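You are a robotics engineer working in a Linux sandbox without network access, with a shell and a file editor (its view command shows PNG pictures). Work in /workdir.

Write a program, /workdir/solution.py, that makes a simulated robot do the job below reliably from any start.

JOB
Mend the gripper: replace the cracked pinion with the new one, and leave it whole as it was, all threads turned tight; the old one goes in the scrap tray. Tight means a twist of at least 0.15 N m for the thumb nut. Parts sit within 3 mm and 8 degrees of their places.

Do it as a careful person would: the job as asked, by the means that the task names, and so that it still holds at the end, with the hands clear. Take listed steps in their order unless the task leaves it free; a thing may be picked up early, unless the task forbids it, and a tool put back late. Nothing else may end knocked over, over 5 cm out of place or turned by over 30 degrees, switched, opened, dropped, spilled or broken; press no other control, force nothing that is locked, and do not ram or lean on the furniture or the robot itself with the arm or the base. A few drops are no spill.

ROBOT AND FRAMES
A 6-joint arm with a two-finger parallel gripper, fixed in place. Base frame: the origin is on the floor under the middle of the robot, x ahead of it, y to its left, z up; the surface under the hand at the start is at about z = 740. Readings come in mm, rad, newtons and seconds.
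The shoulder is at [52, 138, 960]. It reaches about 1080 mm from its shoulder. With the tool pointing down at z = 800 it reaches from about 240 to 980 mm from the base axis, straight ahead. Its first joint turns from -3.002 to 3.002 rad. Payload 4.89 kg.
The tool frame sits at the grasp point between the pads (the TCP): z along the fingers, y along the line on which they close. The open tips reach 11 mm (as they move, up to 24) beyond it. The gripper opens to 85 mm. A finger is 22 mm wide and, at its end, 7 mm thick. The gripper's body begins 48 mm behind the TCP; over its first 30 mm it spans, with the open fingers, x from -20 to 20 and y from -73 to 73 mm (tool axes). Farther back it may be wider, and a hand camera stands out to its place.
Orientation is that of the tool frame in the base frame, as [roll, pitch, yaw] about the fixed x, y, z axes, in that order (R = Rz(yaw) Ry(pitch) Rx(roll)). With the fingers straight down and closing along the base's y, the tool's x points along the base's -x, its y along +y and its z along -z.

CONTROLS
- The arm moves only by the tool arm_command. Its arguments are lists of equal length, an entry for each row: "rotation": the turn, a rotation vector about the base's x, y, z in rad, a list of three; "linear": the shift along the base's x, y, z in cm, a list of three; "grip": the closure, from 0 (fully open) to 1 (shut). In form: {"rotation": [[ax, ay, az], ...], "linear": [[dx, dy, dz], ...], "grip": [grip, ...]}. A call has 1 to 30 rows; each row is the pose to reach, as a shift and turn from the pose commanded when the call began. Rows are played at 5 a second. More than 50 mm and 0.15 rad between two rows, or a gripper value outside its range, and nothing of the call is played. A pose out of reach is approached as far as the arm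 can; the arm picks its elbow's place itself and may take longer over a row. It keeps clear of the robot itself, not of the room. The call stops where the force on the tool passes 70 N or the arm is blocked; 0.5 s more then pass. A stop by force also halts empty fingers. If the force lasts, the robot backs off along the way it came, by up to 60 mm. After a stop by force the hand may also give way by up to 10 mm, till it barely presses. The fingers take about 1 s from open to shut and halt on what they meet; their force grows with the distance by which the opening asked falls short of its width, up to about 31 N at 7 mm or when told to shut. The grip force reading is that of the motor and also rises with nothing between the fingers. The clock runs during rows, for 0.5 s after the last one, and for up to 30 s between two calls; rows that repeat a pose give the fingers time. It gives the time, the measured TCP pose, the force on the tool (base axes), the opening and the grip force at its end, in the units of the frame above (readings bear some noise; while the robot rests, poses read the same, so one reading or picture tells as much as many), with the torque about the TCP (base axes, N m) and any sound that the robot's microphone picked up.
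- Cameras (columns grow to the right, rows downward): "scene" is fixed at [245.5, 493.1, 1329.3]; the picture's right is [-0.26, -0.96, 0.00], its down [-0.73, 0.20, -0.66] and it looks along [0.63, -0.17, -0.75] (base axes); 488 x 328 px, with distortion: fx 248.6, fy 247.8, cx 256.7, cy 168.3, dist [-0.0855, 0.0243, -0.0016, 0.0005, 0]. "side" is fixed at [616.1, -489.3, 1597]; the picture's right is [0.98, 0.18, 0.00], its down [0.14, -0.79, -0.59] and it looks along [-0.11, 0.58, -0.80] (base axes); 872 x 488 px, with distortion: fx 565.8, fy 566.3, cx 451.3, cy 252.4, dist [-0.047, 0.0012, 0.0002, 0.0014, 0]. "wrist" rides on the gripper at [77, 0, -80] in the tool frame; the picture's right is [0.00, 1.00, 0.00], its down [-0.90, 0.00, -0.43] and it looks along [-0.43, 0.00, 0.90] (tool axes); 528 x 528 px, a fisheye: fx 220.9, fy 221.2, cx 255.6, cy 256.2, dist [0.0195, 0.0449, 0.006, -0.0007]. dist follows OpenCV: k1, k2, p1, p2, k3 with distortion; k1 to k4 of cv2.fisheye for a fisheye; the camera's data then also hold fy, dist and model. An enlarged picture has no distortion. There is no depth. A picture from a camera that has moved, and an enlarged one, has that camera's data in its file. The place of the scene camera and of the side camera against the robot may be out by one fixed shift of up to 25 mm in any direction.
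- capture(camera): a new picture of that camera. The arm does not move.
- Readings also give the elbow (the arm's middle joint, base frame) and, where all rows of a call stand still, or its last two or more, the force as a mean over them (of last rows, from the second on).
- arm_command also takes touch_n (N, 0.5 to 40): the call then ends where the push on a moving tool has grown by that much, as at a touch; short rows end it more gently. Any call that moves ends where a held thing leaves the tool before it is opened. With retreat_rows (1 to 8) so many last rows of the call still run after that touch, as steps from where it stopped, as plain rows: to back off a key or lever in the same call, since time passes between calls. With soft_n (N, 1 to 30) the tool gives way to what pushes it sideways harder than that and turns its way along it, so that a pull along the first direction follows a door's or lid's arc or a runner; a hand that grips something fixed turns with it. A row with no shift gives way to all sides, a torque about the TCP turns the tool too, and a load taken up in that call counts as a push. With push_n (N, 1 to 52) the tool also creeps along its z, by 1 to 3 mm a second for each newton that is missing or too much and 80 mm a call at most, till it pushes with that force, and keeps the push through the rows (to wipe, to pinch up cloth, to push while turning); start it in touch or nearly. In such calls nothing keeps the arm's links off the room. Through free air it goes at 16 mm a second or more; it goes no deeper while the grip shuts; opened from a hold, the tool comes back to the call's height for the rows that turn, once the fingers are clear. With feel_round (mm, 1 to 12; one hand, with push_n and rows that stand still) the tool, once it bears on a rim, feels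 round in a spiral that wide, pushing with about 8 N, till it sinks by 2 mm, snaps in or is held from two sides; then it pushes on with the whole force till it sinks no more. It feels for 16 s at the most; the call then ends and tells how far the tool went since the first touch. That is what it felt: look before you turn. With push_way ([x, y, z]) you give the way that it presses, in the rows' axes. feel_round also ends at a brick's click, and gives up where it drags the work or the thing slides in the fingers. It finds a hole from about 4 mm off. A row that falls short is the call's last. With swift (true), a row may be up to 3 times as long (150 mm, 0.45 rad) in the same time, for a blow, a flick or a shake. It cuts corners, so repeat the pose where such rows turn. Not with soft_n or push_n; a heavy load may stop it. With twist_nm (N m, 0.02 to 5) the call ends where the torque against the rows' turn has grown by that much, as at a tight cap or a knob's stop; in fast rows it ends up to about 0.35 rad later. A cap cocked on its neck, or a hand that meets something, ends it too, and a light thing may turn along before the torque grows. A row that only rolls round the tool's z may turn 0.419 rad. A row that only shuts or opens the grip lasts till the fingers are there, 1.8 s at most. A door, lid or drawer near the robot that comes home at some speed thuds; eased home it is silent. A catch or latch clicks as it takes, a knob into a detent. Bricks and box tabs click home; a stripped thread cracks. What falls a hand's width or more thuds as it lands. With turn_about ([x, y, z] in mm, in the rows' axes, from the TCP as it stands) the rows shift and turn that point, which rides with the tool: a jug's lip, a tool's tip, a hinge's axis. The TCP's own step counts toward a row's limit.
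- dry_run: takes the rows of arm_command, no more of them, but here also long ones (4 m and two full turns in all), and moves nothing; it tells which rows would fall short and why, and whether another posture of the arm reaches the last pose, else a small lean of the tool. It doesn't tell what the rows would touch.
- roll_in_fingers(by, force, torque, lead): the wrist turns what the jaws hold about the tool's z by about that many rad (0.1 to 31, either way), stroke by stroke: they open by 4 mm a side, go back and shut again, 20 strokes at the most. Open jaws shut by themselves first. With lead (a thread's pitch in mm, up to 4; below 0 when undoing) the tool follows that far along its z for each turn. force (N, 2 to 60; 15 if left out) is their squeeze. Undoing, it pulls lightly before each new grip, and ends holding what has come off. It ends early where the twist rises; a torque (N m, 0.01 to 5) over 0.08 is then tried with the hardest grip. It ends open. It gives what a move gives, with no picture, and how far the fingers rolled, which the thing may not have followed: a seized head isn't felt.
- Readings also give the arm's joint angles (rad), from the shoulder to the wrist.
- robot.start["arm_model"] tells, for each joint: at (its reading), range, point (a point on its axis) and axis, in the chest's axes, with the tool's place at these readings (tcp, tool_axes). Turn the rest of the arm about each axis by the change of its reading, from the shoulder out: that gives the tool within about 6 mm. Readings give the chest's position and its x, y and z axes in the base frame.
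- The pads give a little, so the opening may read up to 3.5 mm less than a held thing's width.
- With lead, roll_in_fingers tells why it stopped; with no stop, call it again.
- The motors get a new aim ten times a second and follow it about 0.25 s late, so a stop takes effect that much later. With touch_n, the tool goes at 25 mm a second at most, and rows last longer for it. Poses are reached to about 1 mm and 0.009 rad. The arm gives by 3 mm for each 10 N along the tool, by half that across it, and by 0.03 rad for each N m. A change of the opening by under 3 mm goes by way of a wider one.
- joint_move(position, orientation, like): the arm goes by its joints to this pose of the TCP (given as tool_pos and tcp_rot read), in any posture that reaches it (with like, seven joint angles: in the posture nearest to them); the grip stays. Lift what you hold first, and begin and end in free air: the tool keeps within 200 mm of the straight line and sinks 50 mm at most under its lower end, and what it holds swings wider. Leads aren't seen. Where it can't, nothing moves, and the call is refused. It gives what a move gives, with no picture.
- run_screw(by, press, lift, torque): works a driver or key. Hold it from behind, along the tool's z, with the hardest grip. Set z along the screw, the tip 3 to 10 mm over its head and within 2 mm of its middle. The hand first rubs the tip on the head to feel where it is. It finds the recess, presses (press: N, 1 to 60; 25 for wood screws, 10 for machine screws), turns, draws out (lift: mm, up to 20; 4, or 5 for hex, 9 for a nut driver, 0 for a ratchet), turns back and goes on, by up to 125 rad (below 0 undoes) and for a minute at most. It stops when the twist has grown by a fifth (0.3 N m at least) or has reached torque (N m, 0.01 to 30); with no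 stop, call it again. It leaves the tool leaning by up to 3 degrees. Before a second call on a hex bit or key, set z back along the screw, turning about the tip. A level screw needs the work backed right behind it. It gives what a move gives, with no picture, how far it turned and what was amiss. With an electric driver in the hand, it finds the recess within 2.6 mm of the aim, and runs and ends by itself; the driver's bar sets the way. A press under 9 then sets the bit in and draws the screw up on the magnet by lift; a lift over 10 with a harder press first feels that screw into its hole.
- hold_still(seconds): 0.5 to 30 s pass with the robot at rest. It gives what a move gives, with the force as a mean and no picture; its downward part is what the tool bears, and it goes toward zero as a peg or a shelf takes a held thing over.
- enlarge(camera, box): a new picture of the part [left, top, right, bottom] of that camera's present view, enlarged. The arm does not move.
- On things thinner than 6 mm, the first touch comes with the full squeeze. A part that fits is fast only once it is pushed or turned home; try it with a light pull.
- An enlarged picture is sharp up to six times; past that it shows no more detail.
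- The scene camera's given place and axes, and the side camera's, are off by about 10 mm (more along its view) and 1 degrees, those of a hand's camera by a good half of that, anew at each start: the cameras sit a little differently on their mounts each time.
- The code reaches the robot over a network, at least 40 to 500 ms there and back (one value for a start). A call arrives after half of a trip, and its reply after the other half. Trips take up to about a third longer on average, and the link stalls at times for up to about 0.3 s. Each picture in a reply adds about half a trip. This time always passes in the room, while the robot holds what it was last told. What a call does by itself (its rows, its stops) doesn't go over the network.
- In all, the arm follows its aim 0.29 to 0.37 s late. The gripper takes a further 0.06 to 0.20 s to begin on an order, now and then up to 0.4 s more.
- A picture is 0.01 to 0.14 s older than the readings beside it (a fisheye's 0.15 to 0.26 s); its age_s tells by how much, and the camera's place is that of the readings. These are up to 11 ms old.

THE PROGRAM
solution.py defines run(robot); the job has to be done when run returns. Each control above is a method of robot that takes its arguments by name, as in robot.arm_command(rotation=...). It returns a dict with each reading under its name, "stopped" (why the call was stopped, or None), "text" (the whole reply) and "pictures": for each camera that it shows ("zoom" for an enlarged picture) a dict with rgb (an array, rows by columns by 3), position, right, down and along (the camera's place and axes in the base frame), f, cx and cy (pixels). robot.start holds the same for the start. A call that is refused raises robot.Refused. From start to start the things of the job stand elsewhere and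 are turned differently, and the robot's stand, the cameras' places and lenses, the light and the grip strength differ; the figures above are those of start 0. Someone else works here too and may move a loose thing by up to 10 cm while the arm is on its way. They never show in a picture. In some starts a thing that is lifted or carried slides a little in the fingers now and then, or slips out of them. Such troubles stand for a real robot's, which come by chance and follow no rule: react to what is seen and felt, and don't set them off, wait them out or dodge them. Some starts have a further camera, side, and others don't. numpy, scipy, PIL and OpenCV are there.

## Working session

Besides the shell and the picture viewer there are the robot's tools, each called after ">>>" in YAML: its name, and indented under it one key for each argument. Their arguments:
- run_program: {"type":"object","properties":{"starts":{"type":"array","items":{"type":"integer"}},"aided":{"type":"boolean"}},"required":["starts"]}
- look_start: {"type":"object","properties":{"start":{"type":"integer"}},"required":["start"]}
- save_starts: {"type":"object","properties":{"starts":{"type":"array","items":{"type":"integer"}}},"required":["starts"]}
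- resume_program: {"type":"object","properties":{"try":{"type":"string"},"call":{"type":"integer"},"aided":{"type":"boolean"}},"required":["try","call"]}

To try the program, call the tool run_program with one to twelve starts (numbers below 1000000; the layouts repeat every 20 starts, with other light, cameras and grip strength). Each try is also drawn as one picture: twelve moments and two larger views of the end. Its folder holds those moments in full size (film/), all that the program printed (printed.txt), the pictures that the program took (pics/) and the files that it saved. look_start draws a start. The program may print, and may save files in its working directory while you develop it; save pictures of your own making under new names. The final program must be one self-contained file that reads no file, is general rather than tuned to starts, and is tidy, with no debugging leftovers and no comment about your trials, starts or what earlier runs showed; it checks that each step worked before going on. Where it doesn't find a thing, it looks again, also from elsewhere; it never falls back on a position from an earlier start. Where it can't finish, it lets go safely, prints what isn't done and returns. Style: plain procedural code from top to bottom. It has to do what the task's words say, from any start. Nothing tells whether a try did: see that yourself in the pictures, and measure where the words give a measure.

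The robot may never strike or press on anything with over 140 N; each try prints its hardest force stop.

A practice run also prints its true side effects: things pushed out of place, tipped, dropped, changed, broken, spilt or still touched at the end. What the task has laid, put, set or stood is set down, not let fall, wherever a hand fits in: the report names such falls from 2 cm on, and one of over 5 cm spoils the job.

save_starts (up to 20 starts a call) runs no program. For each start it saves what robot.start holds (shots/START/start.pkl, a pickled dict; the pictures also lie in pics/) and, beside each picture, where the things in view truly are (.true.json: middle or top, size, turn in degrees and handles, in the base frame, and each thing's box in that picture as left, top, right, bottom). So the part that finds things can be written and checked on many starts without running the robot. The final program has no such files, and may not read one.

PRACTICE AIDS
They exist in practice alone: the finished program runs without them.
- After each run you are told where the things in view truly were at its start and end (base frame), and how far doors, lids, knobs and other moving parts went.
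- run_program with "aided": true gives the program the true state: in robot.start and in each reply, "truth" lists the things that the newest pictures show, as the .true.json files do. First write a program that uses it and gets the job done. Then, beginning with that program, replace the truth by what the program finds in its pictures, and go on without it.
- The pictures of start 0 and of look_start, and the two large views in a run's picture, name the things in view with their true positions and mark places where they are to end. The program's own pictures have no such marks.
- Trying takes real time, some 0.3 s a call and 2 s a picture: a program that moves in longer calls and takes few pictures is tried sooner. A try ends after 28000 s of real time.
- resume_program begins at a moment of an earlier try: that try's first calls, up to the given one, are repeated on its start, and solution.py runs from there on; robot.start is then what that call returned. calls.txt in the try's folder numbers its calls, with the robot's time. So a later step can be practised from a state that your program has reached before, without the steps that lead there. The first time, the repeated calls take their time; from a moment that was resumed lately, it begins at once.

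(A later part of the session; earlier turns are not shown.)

>>> run_program:
  starts: [1,2,3,4,5,6,7,8,9,10,11,12]

```text
start 1: the program ran to its end; ended at 1030 s after 605 calls; force stops 0; side effects: none; picture: runs/014_start1/film.png
truly, at the start (base frame, mm): gripper jaw middle [517.0, 262.0, 815.0], turned -45.0 degrees; gripper jaw middle [558.0, 247.0, 815.0], turned 135.0 degrees; new pinion middle [484.0, 447.0, 752.0], turned -109.0 degrees; bearing bridge middle [537.0, 254.0, 832.0], turned -45.0 degrees; thumb nut middle [501.0, 218.0, 835.0], turned -45.0 degrees; thumb nut middle [574.0, 291.0, 835.0], turned -45.0 degrees; cracked pinion middle [537.0, 254.0, 797.0], turned -45.0 degrees; scrap top [785.0, 7.0, 744.0], turned -48.0 degrees; scrap tray middle [785.0, 7.0, 755.0], turned -48.0 degrees
truly, at the end (base frame, mm): gripper jaw middle [517.0, 262.0, 815.0], turned -45.0 degrees; gripper jaw middle [558.0, 247.0, 815.0], turned 135.0 degrees; new pinion middle [537.0, 254.0, 797.0], turned -135.0 degrees; bearing bridge middle [537.0, 255.0, 832.0], turned -45.0 degrees; thumb nut middle [501.0, 218.0, 835.0], turned -110.0 degrees; thumb nut middle [574.0, 291.0, 835.0], turned -79.0 degrees; cracked pinion middle [786.0, 6.0, 756.0], turned 0.0 degrees; scrap top [785.0, 7.0, 744.0], turned -48.0 degrees; leaflet middle [755.0, 418.0, 873.0], turned -40.0 degrees; scrap tray middle [785.0, 7.0, 755.0], turned -48.0 degrees
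 [0.8, 0.8, 0.1]
[853.9] in hand near thumb nut [ 0.    0.06 -0.29] 0.0 0.77 | [ 0.17  0.06 -0.36] [-0.37  0.  ] 0.78
[853.9] nut foot [  0.14 -51.75  87.89]
[867.6] roll 0.25 0.0 the twist at the wrist rose to the torque asked for
[874.5] sight far thumb nut [225.69  34.67   0.  ] [-0.25  0.15  0.    0.    0.    0.  ] 0.65
[883.7] grip far thumb nut 26.0 43.7 [-0.1, 0.9, 0.6]
[883.7] standing far thumb nut [-0.24 -0.    0.  ] 0.0 0.76 bias [ 0.34 -0.   -0.42] foot [225.63  34.42   0.  ]
[893.1] in hand far thumb nut [ 0.05  0.   -0.08] 0.0 0.78 | [ 0.2  -0.   -0.17] [-0.26  0.  ] 0.78
[899.5] touch [ -0.06  52.26 121.19] [0.8, 0.6, 1.0]
[900.8] touch [ -0.06  52.26 121.19] [0.9, -0.2, -0.5]
[900.8] slide far thumb nut True [-0.03 52.15 93.82] [0.9, -0.2, -0.5]
[902.5] stroke 5.76 -85.22 [-0.4, 0.5, 0.7] [-0.14, 0.3, 0.01]
[909.7] grip far thumb nut 25.9 43.9 [0.6, 1.1, 1.1]
[912.7] stroke 5.13 -85.22 [0.4, 0.3, 0.2] [0.02, -0.01, 0.02]
[919.7] grip far thumb nut 26.1 43.9 [2.2, 1.8, 0.0]
[922.7] stroke 4.49 -85.22 [1.4, 4.9, 0.0] [-0.04, -0.05, 0.0]
[930.0] grip far thumb nut 25.9 44.0 [-0.1, -0.2, -0.7]
[932.9] stroke 3.85 -85.22 [0.7, 0.5, 0.9] [-0.01, 0.03, 0.03]
[939.8] grip far thumb nut 26.0 43.7 [1.7, 2.1, -0.6]
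[942.7] stroke 3.22 -85.22 [-0.1, -0.8, 1.0] [-0.02, -0.01, 0.02]
[949.8] grip far thumb nut 26.1 43.8 [0.7, 1.9, 1.0]
[952.7] stroke 2.58 -85.22 [0.5, -0.1, -0.7] [0.0, 0.0, 0.03]
[960.4] grip far thumb nut 26.0 43.6 [-0.5, 0.7, 0.3]
[963.4] stroke 1.94 -85.22 [0.3, 0.9, 0.0] [-0.12, 0.2, -0.01]
[970.4] grip far thumb nut 26.5 43.4 [0.8, 0.9, 0.3]
[973.3] stroke 1.31 -85.22 [0.2, -0.4, -0.3] [0.02, -0.01, -0.02]
[980.4] grip far thumb nut 26.2 43.8 [1.1, 1.0, 1.1]
[983.3] stroke 0.67 -85.22 [4.0, 2.1, 0.4] [0.0, 0.03, 0.0]
[990.7] grip far thumb nut 25.8 44.1 [1.8, 2.0, 0.4]
[993.6] stroke 0.03 -85.22 [1.1, 0.5, 1.1] [0.01, -0.02, 0.03]
[1000.7] grip far thumb nut 26.1 44.1 [1.8, 2.9, -0.3]
[1002.0] stop stopped in row 4: the torque grew by the amount asked; the commanded pose is now the measured one
[1002.0] stroke 0 113.71 [1.0, -2.1, 0.5] [0.07, -0.18, -0.14]
[1008.7] grip far thumb nut 26.1 44.0 [0.4, -1.5, 1.1]
[1008.7] in hand far thumb nut [ 0.82  0.05 -1.1 ] 0.0 0.77 | [ 0.71  0.05 -1.03] [0.19 0.  ] 0.77
[1008.7] nut foot [ 0.3  52.37 87.59]
[1022.7] roll 0.25 0.0 the twist at the wrist rose to the torque asked for
[1029.6] marks [[-63.28 -34.63  55.2 ]
 [-63.33 -26.44  55.2 ]
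 [ 62.76  26.26  55.2 ]
 [ 62.75  34.36  55.2 ]]
True

start 2: the program ran to its end; ended at 996 s after 601 calls; force stops 0; side effects: none; picture: runs/014_start2/film.png
truly, at the start (base frame, mm): gripper jaw middle [623.0, 156.0, 815.0], turned -45.0 degrees; gripper jaw middle [664.0, 141.0, 815.0], turned 135.0 degrees; new pinion middle [416.0, 362.0, 752.0], turned -157.0 degrees; bearing bridge middle [643.0, 148.0, 832.0], turned -45.0 degrees; thumb nut middle [607.0, 112.0, 835.0], turned -45.0 degrees; thumb nut middle [680.0, 185.0, 835.0], turned -45.0 degrees; cracked pinion middle [643.0, 148.0, 797.0], turned -45.0 degrees; scrap top [891.0, -99.0, 744.0], turned -48.0 degrees
truly, at the end (base frame, mm): gripper jaw middle [623.0, 156.0, 815.0], turned -45.0 degrees; gripper jaw middle [664.0, 141.0, 815.0], turned 135.0 degrees; new pinion middle [643.0, 148.0, 797.0], turned -135.0 degrees; bearing bridge middle [643.0, 148.0, 832.0], turned -45.0 degrees; thumb nut middle [607.0, 112.0, 835.0], turned 10.0 degrees; thumb nut middle [680.0, 185.0, 835.0], turned -75.0 degrees; cracked pinion middle [891.0, -101.0, 756.0], turned 0.0 degrees; scrap top [891.0, -99.0, 744.0], turned -48.0 degrees; leaflet middle [958.0, 350.0, 873.0], turned -41.0 degrees; scrap tray middle [891.0, -99.0, 755.0], turned -48.0 degrees
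ar thumb nut 26.2 30.9 [0.1, 0.2, 0.4]
[818.6] in hand near thumb nut [0.34 0.36 0.47] 0.0 0.78 | [0.92 0.32 0.09] [-1.03  0.  ] 0.78
[818.6] nut foot [  0.08 -51.92  87.87]
[835.7] roll 0.25 0.63 the twist at the wrist rose to the torque asked for
[842.3] sight far thumb nut [215.09  39.43   0.  ] [-0.13  0.08  0.    0.    0.    0.  ] 0.66
[850.8] grip far thumb nut 26.2 30.6 [-0.2, 0.5, -0.8]
[850.8] standing far thumb nut [0.23 0.3  0.  ] 0.0 0.76 bias [ 0.18  0.   -0.25] foot [215.09  39.34  -0.  ]
[859.6] in hand far thumb nut [ 0.09 -0.02 -0.18] 0.0 0.78 | [ 0.29 -0.02 -0.33] [-0.35  0.  ] 0.78
[866.4] touch [ -0.46  51.74 120.9 ] [-0.2, 0.1, -0.6]
[867.6] touch [ -0.46  51.74 120.9 ] [0.3, -0.9, 1.1]
[867.6] slide far thumb nut True [-0.34 52.05 93.72] [0.3, -0.9, 1.1]
[869.3] stroke 5.76 -85.15 [3.8, 2.0, -1.4] [0.02, 0.04, 0.03]
[876.8] grip far thumb nut 25.9 30.8 [2.0, 1.4, 0.5]
[879.7] stroke 5.13 -85.15 [2.7, 0.8, 0.4] [0.04, 0.08, 0.0]
[886.7] grip far thumb nut 25.7 30.9 [2.9, 1.9, 0.0]
[889.5] stroke 4.49 -85.15 [0.7, -2.8, -0.4] [-0.09, -0.07, -0.02]
[896.5] grip far thumb nut 25.8 30.5 [1.5, 2.3, 0.8]
[899.4] stroke 3.85 -85.15 [3.6, 3.5, -0.6] [0.03, 0.01, 0.03]
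[906.1] grip far thumb nut 26.1 30.8 [1.6, 2.4, -0.8]
[909.0] stroke 3.22 -85.15 [4.4, 0.1, 0.0] [-0.01, 0.0, 0.03]
[915.7] grip far thumb nut 26.0 31.0 [1.6, 0.5, 0.3]
[918.5] stroke 2.58 -85.15 [3.9, 0.7, -0.1] [0.02, 0.0, 0.01]
[925.8] grip far thumb nut 26.0 30.7 [1.5, 1.4, 1.4]
[928.7] stroke 1.94 -85.15 [4.6, 0.2, 0.2] [0.01, 0.03, 0.01]
[936.0] grip far thumb nut 26.2 31.1 [2.0, 1.5, 0.1]
[938.9] stroke 1.31 -85.15 [2.0, -1.8, -0.1] [0.0, 0.0, -0.03]
[945.7] grip far thumb nut 26.0 30.9 [0.6, 1.0, -0.1]
[948.6] stroke 0.67 -85.15 [5.7, 1.5, -0.5] [0.0, 0.04, 0.05]
[955.9] grip far thumb nut 25.9 31.4 [1.9, 2.1, 0.5]
[958.8] stroke 0.03 -85.15 [2.2, -1.8, 0.1] [0.01, 0.03, 0.02]
[965.6] grip far thumb nut 25.9 30.8 [1.2, 1.0, -0.1]
[967.0] stop stopped in row 4: the torque grew by the amount asked; the commanded pose is now the measured one
[967.0] stroke 0 113.36 [1.1, -1.6, -0.2] [-0.04, -0.03, -0.03]
[972.8] grip far thumb nut 26.1 30.8 [0.0, -3.1, -0.1]
[972.8] in hand far thumb nut [0.57 0.33 0.11] 0.0 0.78 | [0.63 0.33 0.07] [-0.11  0.  ] 0.78
[972.8] nut foot [-0.23 52.42 87.91]
[989.8] roll 0.25 0.77 the twist at the wrist rose to the torque asked for
[996.0] marks [[-63.06 -34.36  55.2 ]
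 [-63.09 -26.18  55.2 ]
 [ 63.03  26.36  55.2 ]
 [ 63.08  34.51  55.2 ]]
True

start 3: the program ran to its end; ended at 981 s after 629 calls; force stops 0; side effects: none; picture: runs/014_start3/film.png
truly, at the start (base frame, mm): gripper jaw middle [658.0, 120.0, 815.0], turned -45.0 degrees; gripper jaw middle [700.0, 106.0, 815.0], turned 135.0 degrees; new pinion middle [386.0, 324.0, 752.0], turned 114.0 degrees; bearing bridge middle [679.0, 113.0, 832.0], turned -45.0 degrees; thumb nut middle [642.0, 76.0, 835.0], turned -45.0 degrees; thumb nut middle [716.0, 150.0, 835.0], turned -45.0 degrees; cracked pinion middle [679.0, 113.0, 797.0], turned -45.0 degrees; scrap top [926.0, -135.0, 744.0], turned -48.0 degrees
truly, at the end (base frame, mm): gripper jaw middle [658.0, 120.0, 815.0], turned -45.0 degrees; gripper jaw middle [700.0, 106.0, 815.0], turned 135.0 degrees; new pinion middle [679.0, 113.0, 797.0], turned 135.0 degrees; bearing bridge middle [679.0, 114.0, 832.0], turned -45.0 degrees; thumb nut middle [642.0, 76.0, 835.0], turned 151.0 degrees; thumb nut middle [716.0, 150.0, 835.0], turned -120.0 degrees; cracked pinion middle [919.0, -133.0, 756.0], turned -1.0 degrees; scrap top [926.0, -135.0, 744.0], turned -48.0 degrees; leaflet middle [1029.0, 292.0, 873.0], turned -43.0 degrees; scrap tray middle [926.0, -135.0, 755.0], turned -48.0 degrees
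0.8]
[814.7] in hand near thumb nut [-0.04  0.11 -0.06] 0.0 0.77 | [ 0.38  0.14 -0.34] [-0.74  0.  ] 0.78
[814.7] nut foot [ -0.1  -51.87  88.31]
[828.2] roll 0.25 0.16 the twist at the wrist rose to the torque asked for
[834.7] sight far thumb nut [222.01  38.38   0.  ] [-0.11  0.1   0.    0.    0.    0.  ] 0.66
[845.8] grip far thumb nut 25.8 37.0 [0.1, 0.3, -0.4]
[845.8] standing far thumb nut [-0.21  0.16  0.  ] 0.0 0.74 bias [ 0.53  0.   -0.72] foot [221.49  37.92   0.  ]
[854.1] in hand far thumb nut [-0.05  0.03  0.04] 0.0 0.77 | [ 0.49  0.06 -0.38] [-0.72  0.  ] 0.77
[860.2] touch [  0.19  51.95 120.77] [0.4, -0.7, 0.9]
[861.4] touch [  0.19  51.95 120.77] [0.0, 0.7, 1.1]
[861.4] slide far thumb nut True [-0.19 51.82 94.24] [0.0, 0.7, 1.1]
[863.0] stroke 5.76 -85.16 [-0.9, 0.2, -1.2] [-0.01, -0.01, 0.02]
[869.7] grip far thumb nut 25.8 36.8 [-1.2, -2.6, -0.6]
[872.4] stroke 5.13 -85.16 [2.1, -2.5, -0.2] [-0.06, -0.24, 0.05]
[879.0] grip far thumb nut 26.2 37.3 [-1.5, -2.6, 0.4]
[881.7] stroke 4.49 -85.16 [-1.3, -2.3, 0.3] [0.02, -0.02, 0.04]
[888.6] grip far thumb nut 25.8 37.0 [0.2, 0.1, 0.8]
[891.3] stroke 3.85 -85.16 [-1.8, -3.3, 0.0] [0.04, -0.03, 0.02]
[897.6] grip far thumb nut 26.0 36.9 [-0.5, -1.1, 0.7]
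[900.4] stroke 3.22 -85.16 [0.1, 1.0, 0.0] [-0.01, -0.03, 0.06]
[907.3] grip far thumb nut 26.0 37.2 [0.0, 0.0, 0.9]
[910.0] stroke 2.58 -85.16 [-1.5, -2.7, 2.3] [0.05, 0.01, 0.05]
[916.5] grip far thumb nut 26.0 36.4 [-1.4, -2.9, 0.0]
[919.3] stroke 1.94 -85.16 [2.1, -2.7, -0.3] [0.05, 0.02, -0.01]
[925.6] grip far thumb nut 26.2 36.4 [0.4, -1.0, 0.4]
[928.5] stroke 1.31 -85.16 [-1.0, -1.9, -0.1] [0.02, 0.0, 0.01]
[934.7] grip far thumb nut 25.9 36.6 [-0.9, -1.3, -0.3]
[937.5] stroke 0.67 -85.16 [2.9, -3.1, 1.5] [0.04, 0.04, 0.01]
[944.2] grip far thumb nut 25.6 37.1 [-1.1, -1.4, -0.7]
[947.0] stroke 0.03 -85.16 [1.3, -4.7, 1.6] [-0.01, -0.03, 0.04]
[953.9] grip far thumb nut 25.9 36.8 [0.1, -0.4, 0.2]
[955.2] stop stopped in row 3: the torque grew by the amount asked; the commanded pose is now the measured one
[955.2] stroke 0 114.0 [-1.3, -0.1, 1.3] [0.04, 0.0, -0.06]
[960.8] grip far thumb nut 26.4 36.3 [0.5, -2.2, -1.2]
[960.8] in hand far thumb nut [0.03 0.14 0.34] 0.0 0.75 | [0.23 0.14 0.15] [-0.23  0.  ] 0.75
[960.8] nut foot [-0.18 51.79 88.3 ]
[974.4] roll 0.25 0.16 the twist at the wrist rose to the torque asked for
[980.3] marks [[-62.79 -34.84  55.2 ]
 [-62.83 -26.67  55.2 ]
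 [ 63.24  26.1   55.2 ]
 [ 63.25  34.22  55.2 ]]
True

start 4: the program ran to its end; ended at 1044 s after 635 calls; force stops 0; side effects: none; picture: runs/014_start4/film.png
truly, at the start (base frame, mm): gripper jaw middle [729.0, 191.0, 815.0], turned -45.0 degrees; gripper jaw middle [770.0, 177.0, 815.0], turned 135.0 degrees; new pinion middle [706.0, 378.0, 752.0], turned -166.0 degrees; bearing bridge middle [750.0, 184.0, 832.0], turned -45.0 degrees; thumb nut middle [713.0, 147.0, 835.0], turned -45.0 degrees; thumb nut middle [786.0, 221.0, 835.0], turned -45.0 degrees; cracked pinion middle [750.0, 184.0, 797.0], turned -45.0 degrees; scrap top [997.0, -64.0, 744.0], turned -48.0 degrees
truly, at the end (base frame, mm): gripper jaw middle [729.0, 191.0, 815.0], turned -45.0 degrees; gripper jaw middle [770.0, 177.0, 815.0], turned 135.0 degrees; new pinion middle [749.0, 184.0, 797.0], turned -136.0 degrees; bearing bridge middle [749.0, 183.0, 832.0], turned -45.0 degrees; thumb nut middle [713.0, 147.0, 835.0], turned 156.0 degrees; thumb nut middle [786.0, 221.0, 835.0], turned -74.0 degrees; cracked pinion middle [953.0, -54.0, 756.0], turned -1.0 degrees; scrap top [994.0, -61.0, 744.0], turned -49.0 degrees; leaflet middle [1043.0, 416.0, 873.0], turned -55.0 degrees; scrap tray middle [994.0, -61.0, 755.0], turned -49.0 degrees
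t [ 1.59 -0.05 -0.63] 0.0 0.79 | [ 1.59 -0.05 -0.63] [-0.  0.] 0.79
[860.3] nut foot [  0.43 -51.77  87.63]
[874.0] roll 0.25 0.14 the twist at the wrist rose to the torque asked for
[881.0] sight far thumb nut [234.39 -91.92   0.  ] [-0.12  0.09  0.    0.    0.    0.  ] 0.68
[895.2] grip far thumb nut 25.9 44.0 [-1.0, 0.3, -0.4]
[895.2] standing far thumb nut [0.49 0.09 0.  ] 0.0 0.77 bias [ 0.25  0.   -0.29] foot [233.46 -91.75   0.  ]
[904.2] in hand far thumb nut [ 0.16 -0.04 -0.22] 0.0 0.79 | [ 0.33 -0.03 -0.35] [-0.2  0. ] 0.79
[908.6] touch [  0.58  51.68 128.35] [0.6, 0.1, -0.7]
[910.2] touch [ -0.27  51.82 121.55] [0.2, -0.3, 1.7]
[911.5] touch [ -0.27  51.82 121.55] [0.6, 0.1, 0.7]
[911.5] slide far thumb nut True [ 0.18 52.28 93.78] [0.6, 0.1, 0.7]
[913.2] stroke 5.76 -85.23 [3.8, 3.3, 0.8] [0.03, 0.03, 0.01]
[920.7] grip far thumb nut 26.1 44.1 [0.7, 1.6, -0.7]
[923.6] stroke 5.13 -85.23 [-1.4, 4.2, -0.3] [-0.05, -0.06, 0.05]
[930.4] grip far thumb nut 25.8 44.0 [2.1, 1.6, 0.1]
[933.3] stroke 4.49 -85.23 [2.8, 4.0, 0.2] [0.02, 0.07, 0.01]
[941.3] grip far thumb nut 26.1 43.8 [2.3, 2.7, -0.3]
[944.2] stroke 3.85 -85.23 [2.3, 6.5, -0.6] [0.01, 0.0, -0.02]
[952.1] grip far thumb nut 26.0 43.3 [2.5, 1.6, 0.6]
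[955.0] stroke 3.22 -85.23 [2.3, 3.7, 0.9] [0.02, 0.01, 0.01]
[963.0] grip far thumb nut 26.3 44.2 [2.5, 3.6, 0.2]
[965.9] stroke 2.58 -85.23 [-0.8, 4.2, 0.3] [-0.03, 0.04, 0.01]
[973.4] grip far thumb nut 26.1 44.1 [3.0, 4.3, -0.1]
[976.2] stroke 1.94 -85.23 [1.4, 3.7, 1.9] [-0.02, 0.08, 0.05]
[983.7] grip far thumb nut 26.1 43.9 [1.9, 2.8, 0.2]
[986.6] stroke 1.31 -85.23 [1.4, 4.0, 0.4] [-0.03, 0.0, 0.04]
[994.4] grip far thumb nut 26.1 43.8 [2.6, 3.4, -1.0]
[997.3] stroke 0.67 -85.23 [0.4, 3.7, -0.1] [0.03, -0.01, 0.02]
[1004.2] grip far thumb nut 26.2 43.8 [0.1, -0.3, -0.2]
[1007.1] stroke 0.03 -85.23 [1.0, 4.2, 0.6] [0.02, 0.0, 0.01]
[1014.5] grip far thumb nut 26.0 43.5 [1.7, 2.1, -0.4]
[1015.8] stop stopped in row 3: the torque grew by the amount asked; the commanded pose is now the measured one
[1015.8] stroke 0 115.31 [-0.3, 0.8, 0.9] [0.01, -0.03, -0.1]
[1022.1] grip far thumb nut 26.0 43.7 [0.1, -3.9, 0.4]
[1022.1] in hand far thumb nut [ 0.99 -0.09 -0.6 ] 0.0 0.78 | [ 1.04 -0.09 -0.62] [-0.14  0.  ] 0.78
[1022.1] nut foot [ 0.1  52.21 87.85]
[1036.6] roll 0.25 0.14 the twist at the wrist rose to the torque asked for
[1043.5] marks [[-63.08 -34.51  55.2 ]
 [-63.11 -26.36  55.2 ]
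 [ 63.02  26.29  55.2 ]
 [ 63.06  34.45  55.2 ]]
True

start 5: the program ran to its end; ended at 997 s after 631 calls; force stops 0; side effects: none; picture: runs/014_start5/film.png
truly, at the start (base frame, mm): gripper jaw middle [587.0, 120.0, 815.0], turned -45.0 degrees; gripper jaw middle [629.0, 106.0, 815.0], turned 135.0 degrees; new pinion middle [483.0, 241.0, 752.0], turned -6.0 degrees; bearing bridge middle [608.0, 113.0, 832.0], turned -45.0 degrees; thumb nut middle [571.0, 76.0, 835.0], turned -45.0 degrees; thumb nut middle [645.0, 150.0, 835.0], turned -45.0 degrees; cracked pinion middle [608.0, 113.0, 797.0], turned -45.0 degrees; scrap top [856.0, -135.0, 744.0], turned -48.0 degrees
truly, at the end (base frame, mm): gripper jaw middle [587.0, 120.0, 815.0], turned -45.0 degrees; gripper jaw middle [629.0, 106.0, 815.0], turned 135.0 degrees; new pinion middle [608.0, 113.0, 797.0], turned -45.0 degrees; bearing bridge middle [608.0, 112.0, 832.0], turned -45.0 degrees; thumb nut middle [571.0, 76.0, 835.0], turned -78.0 degrees; thumb nut middle [645.0, 150.0, 835.0], turned -76.0 degrees; cracked pinion middle [856.0, -136.0, 756.0], turned 0.0 degrees; scrap top [856.0, -135.0, 744.0], turned -48.0 degrees; leaflet middle [910.0, 303.0, 873.0], turned -60.0 degrees; scrap tray middle [856.0, -135.0, 755.0], turned -48.0 degrees
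ip near thumb nut 25.4 42.1 [0.5, -1.9, 0.3]
[822.7] in hand near thumb nut [0.58 0.09 0.12] 0.0 0.76 | [ 1.04  0.08 -0.21] [-0.68  0.  ] 0.77
[822.7] nut foot [  0.34 -51.66  87.84]
[836.8] roll 0.25 0.26 the twist at the wrist rose to the torque asked for
[843.2] sight far thumb nut [215.88  39.07   0.  ] [-0.24 -0.07  0.    0.    0.    0.  ] 0.66
[856.7] grip far thumb nut 25.9 41.7 [-0.7, 0.2, -0.3]
[856.7] standing far thumb nut [0.62 0.2  0.  ] 0.0 0.74 bias [ 0.61 -0.   -0.75] foot [215.92  39.08  -0.  ]
[865.3] in hand far thumb nut [-0.1  -0.03  0.14] 0.0 0.76 | [ 0.05 -0.04  0.02] [-0.19  0.  ] 0.76
[872.1] touch [ -0.34  51.74 121.32] [0.6, 0.3, 0.4]
[873.3] touch [ -0.41  51.67 121.32] [0.7, -0.1, -0.4]
[873.3] slide far thumb nut True [-0.09 52.21 94.04] [0.7, -0.1, -0.4]
[874.9] stroke 5.76 -85.3 [1.5, 4.2, -2.4] [-0.02, -0.02, 0.03]
[882.0] grip far thumb nut 26.0 41.7 [0.9, 1.9, 0.9]
[884.8] stroke 5.13 -85.3 [0.9, 3.6, 2.5] [-0.04, -0.01, 0.03]
[891.9] grip far thumb nut 26.2 41.7 [2.1, 2.4, -0.5]
[894.7] stroke 4.49 -85.3 [0.1, 2.6, 0.1] [-0.02, 0.02, 0.03]
[901.4] grip far thumb nut 26.0 42.1 [-0.5, 0.4, 0.8]
[904.2] stroke 3.85 -85.3 [0.1, 2.1, 0.0] [-0.01, 0.0, 0.05]
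[910.9] grip far thumb nut 26.0 42.4 [1.0, 0.0, -0.1]
[913.8] stroke 3.22 -85.3 [0.1, 3.4, 0.1] [-0.01, 0.03, 0.01]
[920.7] grip far thumb nut 25.9 42.0 [1.4, 1.4, 0.4]
[923.5] stroke 2.58 -85.3 [0.6, 3.6, 1.1] [-0.03, 0.0, 0.01]
[930.1] grip far thumb nut 25.9 41.5 [0.8, 2.1, 0.9]
[933.0] stroke 1.94 -85.3 [-0.5, 3.6, -0.6] [0.01, 0.02, 0.01]
[939.6] grip far thumb nut 26.1 42.1 [1.3, 2.0, 1.2]
[942.5] stroke 1.31 -85.3 [2.3, 3.3, 0.6] [-0.02, -0.01, 0.0]
[949.4] grip far thumb nut 26.1 41.8 [0.9, 0.3, 0.3]
[952.2] stroke 0.67 -85.3 [-1.9, 0.7, 2.8] [-0.03, 0.01, 0.05]
[958.6] grip far thumb nut 26.1 41.5 [0.6, 0.5, 0.0]
[961.4] stroke 0.03 -85.3 [-2.6, 2.5, 1.1] [-0.03, 0.0, 0.03]
[968.7] grip far thumb nut 26.1 41.8 [1.2, 2.4, 0.1]
[970.0] stop stopped in row 3: the torque grew by the amount asked; the commanded pose is now the measured one
[970.0] stroke 0 117.2 [0.4, 0.3, 0.7] [-0.08, -0.04, -0.12]
[975.6] grip far thumb nut 26.1 42.1 [1.1, 0.4, 0.2]
[975.6] in hand far thumb nut [ 0.66  0.08 -0.36] 0.0 0.77 | [0.13 0.09 0.05] [0.69 0.  ] 0.77
[975.6] nut foot [-0.08 52.4  87.96]
[990.7] roll 0.25 0.45 the twist at the wrist rose to the torque asked for
[996.5] marks [[-62.97 -34.4   55.2 ]
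 [-63.01 -26.24  55.2 ]
 [ 62.88  26.53  55.2 ]
 [ 62.91  34.62  55.2 ]]
True

start 6: the program ran to its end; ended at 240 s after 129 calls; force stops 0; side effects: gr nut0 is still touched; picture: runs/014_start6/film.png
truly, at the start (base frame, mm): gripper jaw middle [658.0, 120.0, 815.0], turned -45.0 degrees; gripper jaw middle [700.0, 106.0, 815.0], turned 135.0 degrees; new pinion middle [572.0, 357.0, 752.0], turned 92.0 degrees; bearing bridge middle [679.0, 113.0, 832.0], turned -45.0 degrees; thumb nut middle [642.0, 76.0, 835.0], turned -45.0 degrees; thumb nut middle [716.0, 150.0, 835.0], turned -45.0 degrees; cracked pinion middle [679.0, 113.0, 797.0], turned -45.0 degrees; scrap top [926.0, -135.0, 744.0], turned -48.0 degrees
truly, at the end (base frame, mm): gripper jaw middle [658.0, 120.0, 815.0], turned -45.0 degrees; gripper jaw middle [700.0, 106.0, 815.0], turned 135.0 degrees; new pinion middle [572.0, 357.0, 752.0], turned 92.0 degrees; bearing bridge middle [679.0, 113.0, 832.0], turned -45.0 degrees; thumb nut middle [641.0, 77.0, 844.0], turned 39.0 degrees; thumb nut middle [716.0, 150.0, 835.0], turned -45.0 degrees; cracked pinion middle [679.0, 113.0, 797.0], turned -45.0 degrees; scrap top [926.0, -135.0, 744.0], turned -48.0 degrees; leaflet middle [934.0, 212.0, 873.0], turned -63.0 degrees; scrap tray middle [926.0, -135.0, 755.0], turned -48.0 degrees
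[35.9] calibration 9 [-4.88  0.22 -7.33  0.61  0.06 -0.55  3.59 -0.62 -0.34  0.53 -0.05  0.03 -0.08  0.06 -0.01 -0.17] 0.36 ERR [-0.05  0.14] -0.34 -0.2
[43.8] blobs [array([-248.29,   96.97,    0.  ])]
[47.3] sight new pinion [-247.34   94.02    0.  ] [2.13 0.96 0.   0.   0.   0.83] 0.59
[64.1] grip near thumb nut 25.5 27.6 [-0.5, 0.1, 0.0]
[64.1] standing near thumb nut [0.7 0.2 0. ] 0.0 0.78 bias [ 0.4 -0.  -0.6] foot [  0.88 -52.44  88.  ]
[67.8] pull 0.64 [  0.38 -52.25 115.34] [3.0, -1.5, -0.9]
[74.8] grip near thumb nut 25.9 27.6 [0.3, 0.3, 0.6]
[77.7] pull 1.27 [  0.31 -52.32 116.14] [0.4, 0.1, -0.1]
[84.5] grip near thumb nut 26.3 27.6 [1.3, 0.4, 0.7]
[87.4] pull 1.91 [  0.59 -51.89 116.84] [2.9, -2.0, -0.4]
[94.4] grip near thumb nut 26.0 28.0 [2.0, 0.6, -0.2]
[97.3] pull 2.55 [  0.66 -51.96 117.44] [1.7, -1.6, -1.0]
[104.3] grip near thumb nut 25.8 28.1 [2.2, 0.7, -0.8]
[108.6] pull 3.18 [  0.45 -52.04 118.24] [-0.1, 0.0, 1.0]
[115.6] grip near thumb nut 25.3 27.8 [2.7, -1.1, 0.5]
[120.0] pull 3.82 [  0.95 -51.96 117.94] [3.9, -2.3, -1.4]
[127.5] grip near thumb nut 26.1 27.5 [2.8, 0.3, 0.7]
[131.7] pull 4.46 [  1.16 -52.03 120.04] [4.3, -3.0, -0.3]
[139.5] grip near thumb nut 26.1 27.7 [5.2, 0.8, 0.1]
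[144.0] pull 5.09 [  2.22 -51.96 120.94] [0.9, 0.2, -0.4]
[150.9] grip near thumb nut 26.0 27.7 [2.4, 0.3, 0.5]
[155.3] pull 5.73 [  0.45 -52.04 120.54] [0.5, -0.6, -0.3]
[162.9] grip near thumb nut 26.0 27.9 [1.3, -0.3, -0.3]
[167.7] pull 6.37 [  0.1  -52.11 123.54] [1.4, -2.5, 0.0]
[174.7] grip near thumb nut 26.2 27.1 [2.5, -0.9, 1.1]
[179.2] pull 7.0 [  0.17 -52.04 123.14] [0.0, -0.8, 0.0]
[186.2] grip near thumb nut 26.0 27.9 [1.7, 0.2, 1.0]
[190.9] pull 7.64 [  0.24 -51.82 124.34] [0.7, -1.0, 0.4]
[198.4] grip near thumb nut 26.0 28.0 [0.9, 0.5, -0.8]
[203.0] pull 8.28 [  0.52 -52.11 125.34] [2.2, -2.5, -0.7]
[210.5] grip near thumb nut 26.0 27.7 [3.2, -0.1, -0.5]
[215.3] pull 8.91 [ -0.11 -52.32 125.34] [4.1, -1.8, -1.5]
[223.3] grip near thumb nut 26.1 27.9 [2.3, -0.1, 0.3]
[227.9] pull 9.55 [  1.23 -51.96 126.74] [1.5, -1.9, -0.4]
[235.0] grip near thumb nut 25.9 28.3 [4.1, 0.4, -0.2]
[239.5] pull 10.19 [ -0.33 -52.25 126.74] [3.9, -3.2, -0.4]
Not done: the near thumb nut does not come off its stud

start 7: the program ran to its end; ended at 455 s after 289 calls; force stops 0; side effects: gr spacer on the floor; picture: runs/014_start7/film.png
truly, at the start (base frame, mm): gripper jaw middle [481.0, 227.0, 815.0], turned -45.0 degrees; gripper jaw middle [523.0, 212.0, 815.0], turned 135.0 degrees; new pinion middle [359.0, 393.0, 752.0], turned 44.0 degrees; bearing bridge middle [502.0, 219.0, 832.0], turned -45.0 degrees; thumb nut middle [465.0, 182.0, 835.0], turned -45.0 degrees; thumb nut middle [539.0, 256.0, 835.0], turned -45.0 degrees; cracked pinion middle [502.0, 219.0, 797.0], turned -45.0 degrees; scrap top [750.0, -28.0, 744.0], turned -48.0 degrees; scrap tray middle [750.0, -28.0, 755.0], turned -48.0 degrees
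truly, at the end (base frame, mm): gripper jaw middle [481.0, 227.0, 815.0], turned -45.0 degrees; gripper jaw middle [523.0, 212.0, 815.0], turned 135.0 degrees; new pinion middle [359.0, 393.0, 752.0], turned 44.0 degrees; spacer bush middle [591.0, 71.0, 749.0], turned 63.0 degrees; shaft bearing middle [604.0, -10.0, 744.0], turned 1.0 degrees; bearing bridge middle [314.0, 282.0, 750.0], turned -45.0 degrees; thumb nut middle [614.0, 64.0, 747.0], turned 73.0 degrees; thumb nut middle [687.0, 88.0, 747.0], turned -142.0 degrees; cracked pinion middle [502.0, 219.0, 797.0], turned -45.0 degrees; scrap top [750.0, -28.0, 744.0], turned -48.0 degrees; scrap tray middle [750.0, -28.0, 755.0], turned -48.0 degrees; leaflet middle [663.0, 427.0, 873.0], turned -40.0 degrees
   0.   -0.58] foot [-0.2 52.  88. ]
[226.1] pull 0.64 [  0.56  52.27 114.94] [1.5, -1.5, 0.0]
[232.4] grip far thumb nut 26.1 27.1 [-3.1, 0.0, 0.3]
[235.2] pull 1.27 [  0.64  52.06 115.34] [1.6, -4.5, -0.6]
[242.0] grip far thumb nut 26.3 26.8 [-2.4, 0.0, 0.2]
[245.0] pull 1.91 [  0.49  52.2  117.04] [0.2, -3.0, 1.6]
[252.1] grip far thumb nut 26.1 27.2 [-3.9, -0.9, -0.5]
[254.9] pull 2.55 [  0.21  52.2  116.84] [0.4, -4.1, -0.8]
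[261.9] grip far thumb nut 26.0 27.3 [-1.0, 0.5, 0.6]
[266.0] pull 3.18 [  0.78  52.2  118.04] [0.4, -2.2, 0.8]
[273.2] grip far thumb nut 26.1 27.1 [-0.8, 0.3, 0.0]
[277.4] pull 3.82 [  0.92  52.06 118.84] [3.5, -1.4, 0.6]
[284.0] grip far thumb nut 26.2 26.6 [3.7, 0.3, 0.3]
[288.1] pull 4.46 [  1.62  52.48 120.74] [1.9, -0.3, -1.1]
[294.7] grip far thumb nut 26.2 26.6 [0.5, 0.3, 0.1]
[298.8] pull 5.09 [ -0.57  52.12 120.04] [-0.8, -0.4, 0.4]
[305.3] grip far thumb nut 25.9 26.7 [2.5, 1.1, 0.2]
[309.4] pull 5.73 [ -0.64  51.63 120.84] [0.9, 1.4, -0.2]
[316.6] grip far thumb nut 26.1 26.6 [-2.4, -0.6, 0.5]
[321.1] pull 6.37 [ -0.57  52.12 122.94] [-3.5, 3.1, -0.3]
[328.2] grip far thumb nut 26.0 26.8 [-1.2, -0.3, 0.2]
[332.6] free 7.0 [-3.8, 3.6, -1.7]
[346.1] in hand far thumb nut [-1.89 -0.18 -1.15] 0.0 0.77 | [-0.94 -0.24 -1.9 ] [-1.21  0.  ] 0.78
[351.6] touch [223.25  40.54  28.54] [0.2, -0.6, -0.6]
[352.7] touch [223.39  40.12  28.54] [0.4, 0.0, 0.8]
[352.7] down far thumb nut [223.72  37.97   0.42]
[367.3] grip bearing bridge 36.0 26.6 [-0.6, 0.0, 0.0]
[367.3] standing bearing bridge [ 0.43 -0.2   0.  ] 0.09 0.51 bias [ 0.41 -0.   -0.55] foot [ 0.09  0.59 82.  ]
[386.7] in hand bearing bridge [-1.78  0.02  1.25] 0.1 0.68 | [-1.24 -0.   -0.03] [-0.96  0.14] 0.69
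[392.4] touch [-177.04  -88.81   25.64] [0.0, -0.4, 1.1]
[393.5] touch [-177.04  -88.67   25.64] [0.0, -0.3, 0.2]
[393.5] down bearing bridge [-177.    -89.97    1.25]
[409.1] grip bearing 22.3 27.5 [-0.3, -0.6, 0.6]
[409.1] standing bearing [ 0.23 -0.19  0.  ] 0.0 0.79 bias [ 0.12 -0.   -0.15] foot [ 0.59 -0.02 81.  ]
[422.9] in hand bearing [ 0.03 -0.01 -0.03] 0.0 0.8 | [ 0.12 -0.02 -0.11] [-0.12  0.  ] 0.8
[428.4] touch [233.79 -89.41  25.64] [1.2, 0.3, 0.5]
[429.4] touch [233.79 -89.41  25.64] [1.1, 0.3, 0.2]
[429.4] down bearing [234.03 -89.28  -0.13]
[446.1] grip spacer bush 16.7 26.8 [0.5, -0.5, 0.2]
[446.1] standing spacer bush [-0.6  -0.21  0.  ] 0.0 0.56 bias [-0.34  0.    0.41] foot [ 0.27  0.32 69.  ]
Not done: the spacer bush slipped out of the fingers

start 8: the program ran to its end; ended at 1151 s after 617 calls; force stops 0; side effects: none; picture: runs/014_start8/film.png
truly, at the start (base frame, mm): gripper jaw middle [658.0, 191.0, 815.0], turned -45.0 degrees; gripper jaw middle [700.0, 176.0, 815.0], turned 135.0 degrees; new pinion middle [588.0, 328.0, 752.0], turned 129.0 degrees; bearing bridge middle [679.0, 184.0, 832.0], turned -45.0 degrees; thumb nut middle [642.0, 147.0, 835.0], turned -45.0 degrees; thumb nut middle [716.0, 220.0, 835.0], turned -45.0 degrees; cracked pinion middle [679.0, 184.0, 797.0], turned -45.0 degrees; scrap top [926.0, -64.0, 744.0], turned -48.0 degrees
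truly, at the end (base frame, mm): gripper jaw middle [658.0, 191.0, 815.0], turned -45.0 degrees; gripper jaw middle [700.0, 176.0, 815.0], turned 135.0 degrees; new pinion middle [679.0, 184.0, 797.0], turned 135.0 degrees; bearing bridge middle [679.0, 184.0, 832.0], turned -45.0 degrees; thumb nut middle [642.0, 147.0, 835.0], turned -73.0 degrees; thumb nut middle [716.0, 220.0, 835.0], turned -76.0 degrees; cracked pinion middle [926.0, -66.0, 756.0], turned -1.0 degrees; scrap top [926.0, -64.0, 744.0], turned -48.0 degrees; leaflet middle [960.0, 409.0, 873.0], turned -58.0 degrees; scrap tray middle [926.0, -64.0, 755.0], turned -48.0 degrees
 near thumb nut [-0.07  0.18 -0.09] 0.0 0.73 | [ 0.32  0.18 -0.3 ] [-0.86  0.  ] 0.74
[949.8] nut foot [  0.19 -51.53  87.54]
[966.2] roll 0.25 0.45 the twist at the wrist rose to the torque asked for
[973.6] sight far thumb nut [236.08 -91.1    0.  ] [ 0.33 -0.01  0.    0.    0.    0.  ] 0.68
[990.3] grip far thumb nut 25.9 33.8 [-0.1, -0.2, -0.6]
[990.3] standing far thumb nut [0.63 0.16 0.  ] 0.0 0.76 bias [ 0.28  0.   -0.41] foot [235.24 -91.    -0.  ]
[1001.0] in hand far thumb nut [-0.02  0.01  0.07] 0.0 0.79 | [ 0.26  0.01 -0.14] [-0.48  0.  ] 0.79
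[1006.6] touch [ -0.62  51.66 120.63] [0.8, -0.3, -0.5]
[1008.1] touch [ -0.62  51.66 120.63] [-0.8, -0.5, 0.1]
[1008.1] slide far thumb nut True [-0.27 52.28 94.07] [-0.8, -0.5, 0.1]
[1010.0] stroke 5.76 -85.21 [4.7, -1.2, -0.2] [0.02, -0.02, 0.0]
[1018.4] grip far thumb nut 25.6 33.9 [-1.3, -1.9, 0.5]
[1021.4] stroke 5.13 -85.21 [-1.6, 2.8, 0.0] [-0.02, -0.01, 0.07]
[1029.3] grip far thumb nut 25.9 33.7 [0.9, 1.2, -0.5]
[1032.4] stroke 4.49 -85.21 [-5.3, 0.1, 3.0] [0.0, -0.01, 0.01]
[1040.4] grip far thumb nut 26.1 33.1 [1.3, 1.9, 0.3]
[1043.5] stroke 3.85 -85.21 [-1.8, 5.4, 0.3] [0.16, 0.07, 0.05]
[1051.7] grip far thumb nut 26.0 34.0 [0.8, 2.2, 0.6]
[1054.8] stroke 3.22 -85.21 [2.3, 8.6, 1.5] [0.17, 0.03, 0.05]
[1062.9] grip far thumb nut 25.9 33.7 [-0.4, -0.2, 0.3]
[1066.0] stroke 2.58 -85.21 [-2.2, 6.4, 0.6] [0.14, 0.09, 0.02]
[1073.9] grip far thumb nut 25.7 33.7 [0.4, -0.9, -0.3]
[1077.0] stroke 1.94 -85.21 [-5.7, 3.2, 1.9] [0.03, -0.02, 0.03]
[1085.4] grip far thumb nut 25.7 33.7 [1.8, 1.7, -0.4]
[1088.5] stroke 1.31 -85.21 [2.1, 3.2, -1.0] [0.01, 0.05, 0.01]
[1096.2] grip far thumb nut 26.1 33.9 [1.0, 2.4, -0.1]
[1099.2] stroke 0.67 -85.21 [-0.7, 2.1, 2.1] [-0.02, -0.02, 0.04]
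[1107.3] grip far thumb nut 25.5 33.4 [1.4, 1.6, -0.6]
[1110.4] stroke 0.03 -85.21 [-1.4, 2.4, 0.6] [-0.02, -0.01, 0.02]
[1118.1] grip far thumb nut 26.1 34.2 [1.7, 1.9, -0.2]
[1119.6] stop stopped in row 3: the torque grew by the amount asked; the commanded pose is now the measured one
[1119.6] stroke 0 113.88 [0.8, -2.5, 0.1] [0.0, 0.04, -0.01]
[1126.1] grip far thumb nut 25.9 33.9 [0.6, -2.8, 0.0]
[1126.1] in hand far thumb nut [-0.69  0.14 -1.3 ] 0.0 0.8 | [-0.33  0.12 -1.55] [-0.6  0. ] 0.8
[1126.1] nut foot [-0.16 52.07 88.03]
[1143.3] roll 0.25 0.65 the twist at the wrist rose to the torque asked for
[1149.8] marks [[-62.61 -34.4   55.2 ]
 [-62.66 -26.23  55.2 ]
 [ 63.4   26.34  55.2 ]
 [ 63.39  34.53  55.2 ]]
True

start 9: the program ran to its end; ended at 929 s after 602 calls; force stops 0; side effects: none; picture: runs/014_start9/film.png
truly, at the start (base frame, mm): gripper jaw middle [517.0, 120.0, 815.0], turned -45.0 degrees; gripper jaw middle [558.0, 106.0, 815.0], turned 135.0 degrees; new pinion middle [294.0, 365.0, 752.0], turned 48.0 degrees; bearing bridge middle [537.0, 113.0, 832.0], turned -45.0 degrees; thumb nut middle [501.0, 76.0, 835.0], turned -45.0 degrees; thumb nut middle [574.0, 150.0, 835.0], turned -45.0 degrees; cracked pinion middle [537.0, 113.0, 797.0], turned -45.0 degrees; scrap top [785.0, -135.0, 744.0], turned -48.0 degrees
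truly, at the end (base frame, mm): gripper jaw middle [517.0, 120.0, 815.0], turned -45.0 degrees; gripper jaw middle [558.0, 106.0, 815.0], turned 135.0 degrees; new pinion middle [537.0, 113.0, 797.0], turned 45.0 degrees; bearing bridge middle [537.0, 113.0, 832.0], turned -45.0 degrees; thumb nut middle [501.0, 76.0, 835.0], turned 151.0 degrees; thumb nut middle [574.0, 150.0, 835.0], turned -81.0 degrees; cracked pinion middle [787.0, -134.0, 756.0], turned 0.0 degrees; scrap top [785.0, -135.0, 744.0], turned -48.0 degrees; leaflet middle [748.0, 246.0, 873.0], turned -59.0 degrees; scrap tray middle [785.0, -135.0, 755.0], turned -48.0 degrees
58  0.26 -0.52] 0.0 0.79 | [ 0.97  0.26 -0.88] [-0.51  0.  ] 0.79
[712.8] nut foot [ -0.11 -51.76  88.03]
[727.1] roll 0.25 0.45 the twist at the wrist rose to the torque asked for
[732.2] sight far thumb nut [221.46  37.25   0.  ] [-0.13 -0.05  0.    0.    0.    0.  ] 0.67
[743.8] grip far thumb nut 25.6 24.4 [0.5, 0.2, -0.6]
[743.8] standing far thumb nut [0.23 0.28 0.  ] 0.0 0.79 bias [ 0.17 -0.   -0.23] foot [221.03  37.11   0.  ]
[751.9] in hand far thumb nut [ 0.09 -0.01 -0.17] 0.0 0.81 | [ 0.17 -0.01 -0.23] [-0.15  0.  ] 0.81
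[757.7] touch [ -0.16  51.85 120.85] [-0.3, -0.8, 1.2]
[758.8] touch [ -0.16  51.85 120.85] [-0.4, 0.3, -0.4]
[758.8] slide far thumb nut True [-0.16 52.3  93.83] [-0.4, 0.3, -0.4]
[760.4] stroke 5.76 -85.22 [0.5, 3.4, 0.0] [0.01, 0.0, -0.02]
[766.5] grip far thumb nut 25.9 24.8 [-0.1, 0.7, -0.1]
[769.1] stroke 5.13 -85.22 [0.2, -0.2, -0.5] [-0.02, -0.01, -0.01]
[775.0] grip far thumb nut 26.1 25.0 [0.5, 0.3, -0.5]
[777.7] stroke 4.49 -85.22 [0.7, 3.2, 0.6] [0.02, 0.02, 0.01]
[783.6] grip far thumb nut 26.1 25.1 [1.0, 0.4, -0.4]
[786.3] stroke 3.85 -85.22 [1.6, 2.6, -0.1] [-0.02, -0.04, 0.01]
[792.8] grip far thumb nut 26.2 24.5 [0.4, 0.3, 3.5]
[795.5] stroke 3.22 -85.22 [0.3, 0.0, 2.9] [0.01, 0.0, 0.02]
[801.4] grip far thumb nut 26.1 24.8 [1.0, 2.6, 0.7]
[804.1] stroke 2.58 -85.22 [0.5, 3.4, -0.2] [0.04, -0.05, 0.05]
[810.6] grip far thumb nut 26.0 23.8 [-0.6, 0.5, 2.6]
[813.4] stroke 1.94 -85.22 [0.5, 3.5, 1.2] [0.0, 0.0, 0.02]
[819.5] grip far thumb nut 25.8 24.4 [0.4, 2.0, -0.1]
[822.2] stroke 1.31 -85.22 [0.0, 2.6, 0.6] [-0.02, 0.0, 0.04]
[828.3] grip far thumb nut 25.7 24.9 [1.7, 1.6, 0.8]
[831.0] stroke 0.67 -85.22 [-0.3, -0.8, -0.1] [-0.04, -0.03, -0.02]
[837.1] grip far thumb nut 26.2 24.9 [-1.1, -0.7, -0.7]
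[839.8] stroke 0.03 -85.22 [0.6, 0.1, 0.5] [0.0, -0.01, 0.03]
[846.1] grip far thumb nut 26.0 24.9 [0.4, 0.9, 0.8]
[847.2] stop stopped in row 3: the torque grew by the amount asked; the commanded pose is now the measured one
[847.2] stroke 0 119.78 [-0.5, 0.7, 0.6] [-0.02, -0.03, -0.13]
[852.9] grip far thumb nut 25.8 25.4 [-0.1, -0.3, 0.1]
[852.9] in hand far thumb nut [-0.7   0.25 -0.29] 0.0 0.77 | [-0.74  0.25 -0.28] [0.11 0.  ] 0.77
[852.9] nut foot [-0.21 52.02 87.76]
[872.9] roll 0.25 3.0 None
[900.2] roll 0.25 3.0 None
[919.3] roll 0.2 0.14 the twist at the wrist rose to the torque asked for
[928.5] marks [[-62.98 -34.47  55.2 ]
 [-63.01 -26.38  55.2 ]
 [ 62.93  26.43  55.2 ]
 [ 62.99  34.61  55.2 ]]
True

start 10: the program ran to its end; ended at 965 s after 607 calls; force stops 0; side effects: none; picture: runs/014_start10/film.png
truly, at the start (base frame, mm): gripper jaw middle [623.0, 156.0, 815.0], turned -45.0 degrees; gripper jaw middle [664.0, 141.0, 815.0], turned 135.0 degrees; new pinion middle [451.0, 224.0, 752.0], turned 21.0 degrees; bearing bridge middle [643.0, 148.0, 832.0], turned -45.0 degrees; thumb nut middle [607.0, 112.0, 835.0], turned -45.0 degrees; thumb nut middle [680.0, 185.0, 835.0], turned -45.0 degrees; cracked pinion middle [643.0, 148.0, 797.0], turned -45.0 degrees; scrap top [891.0, -99.0, 744.0], turned -48.0 degrees
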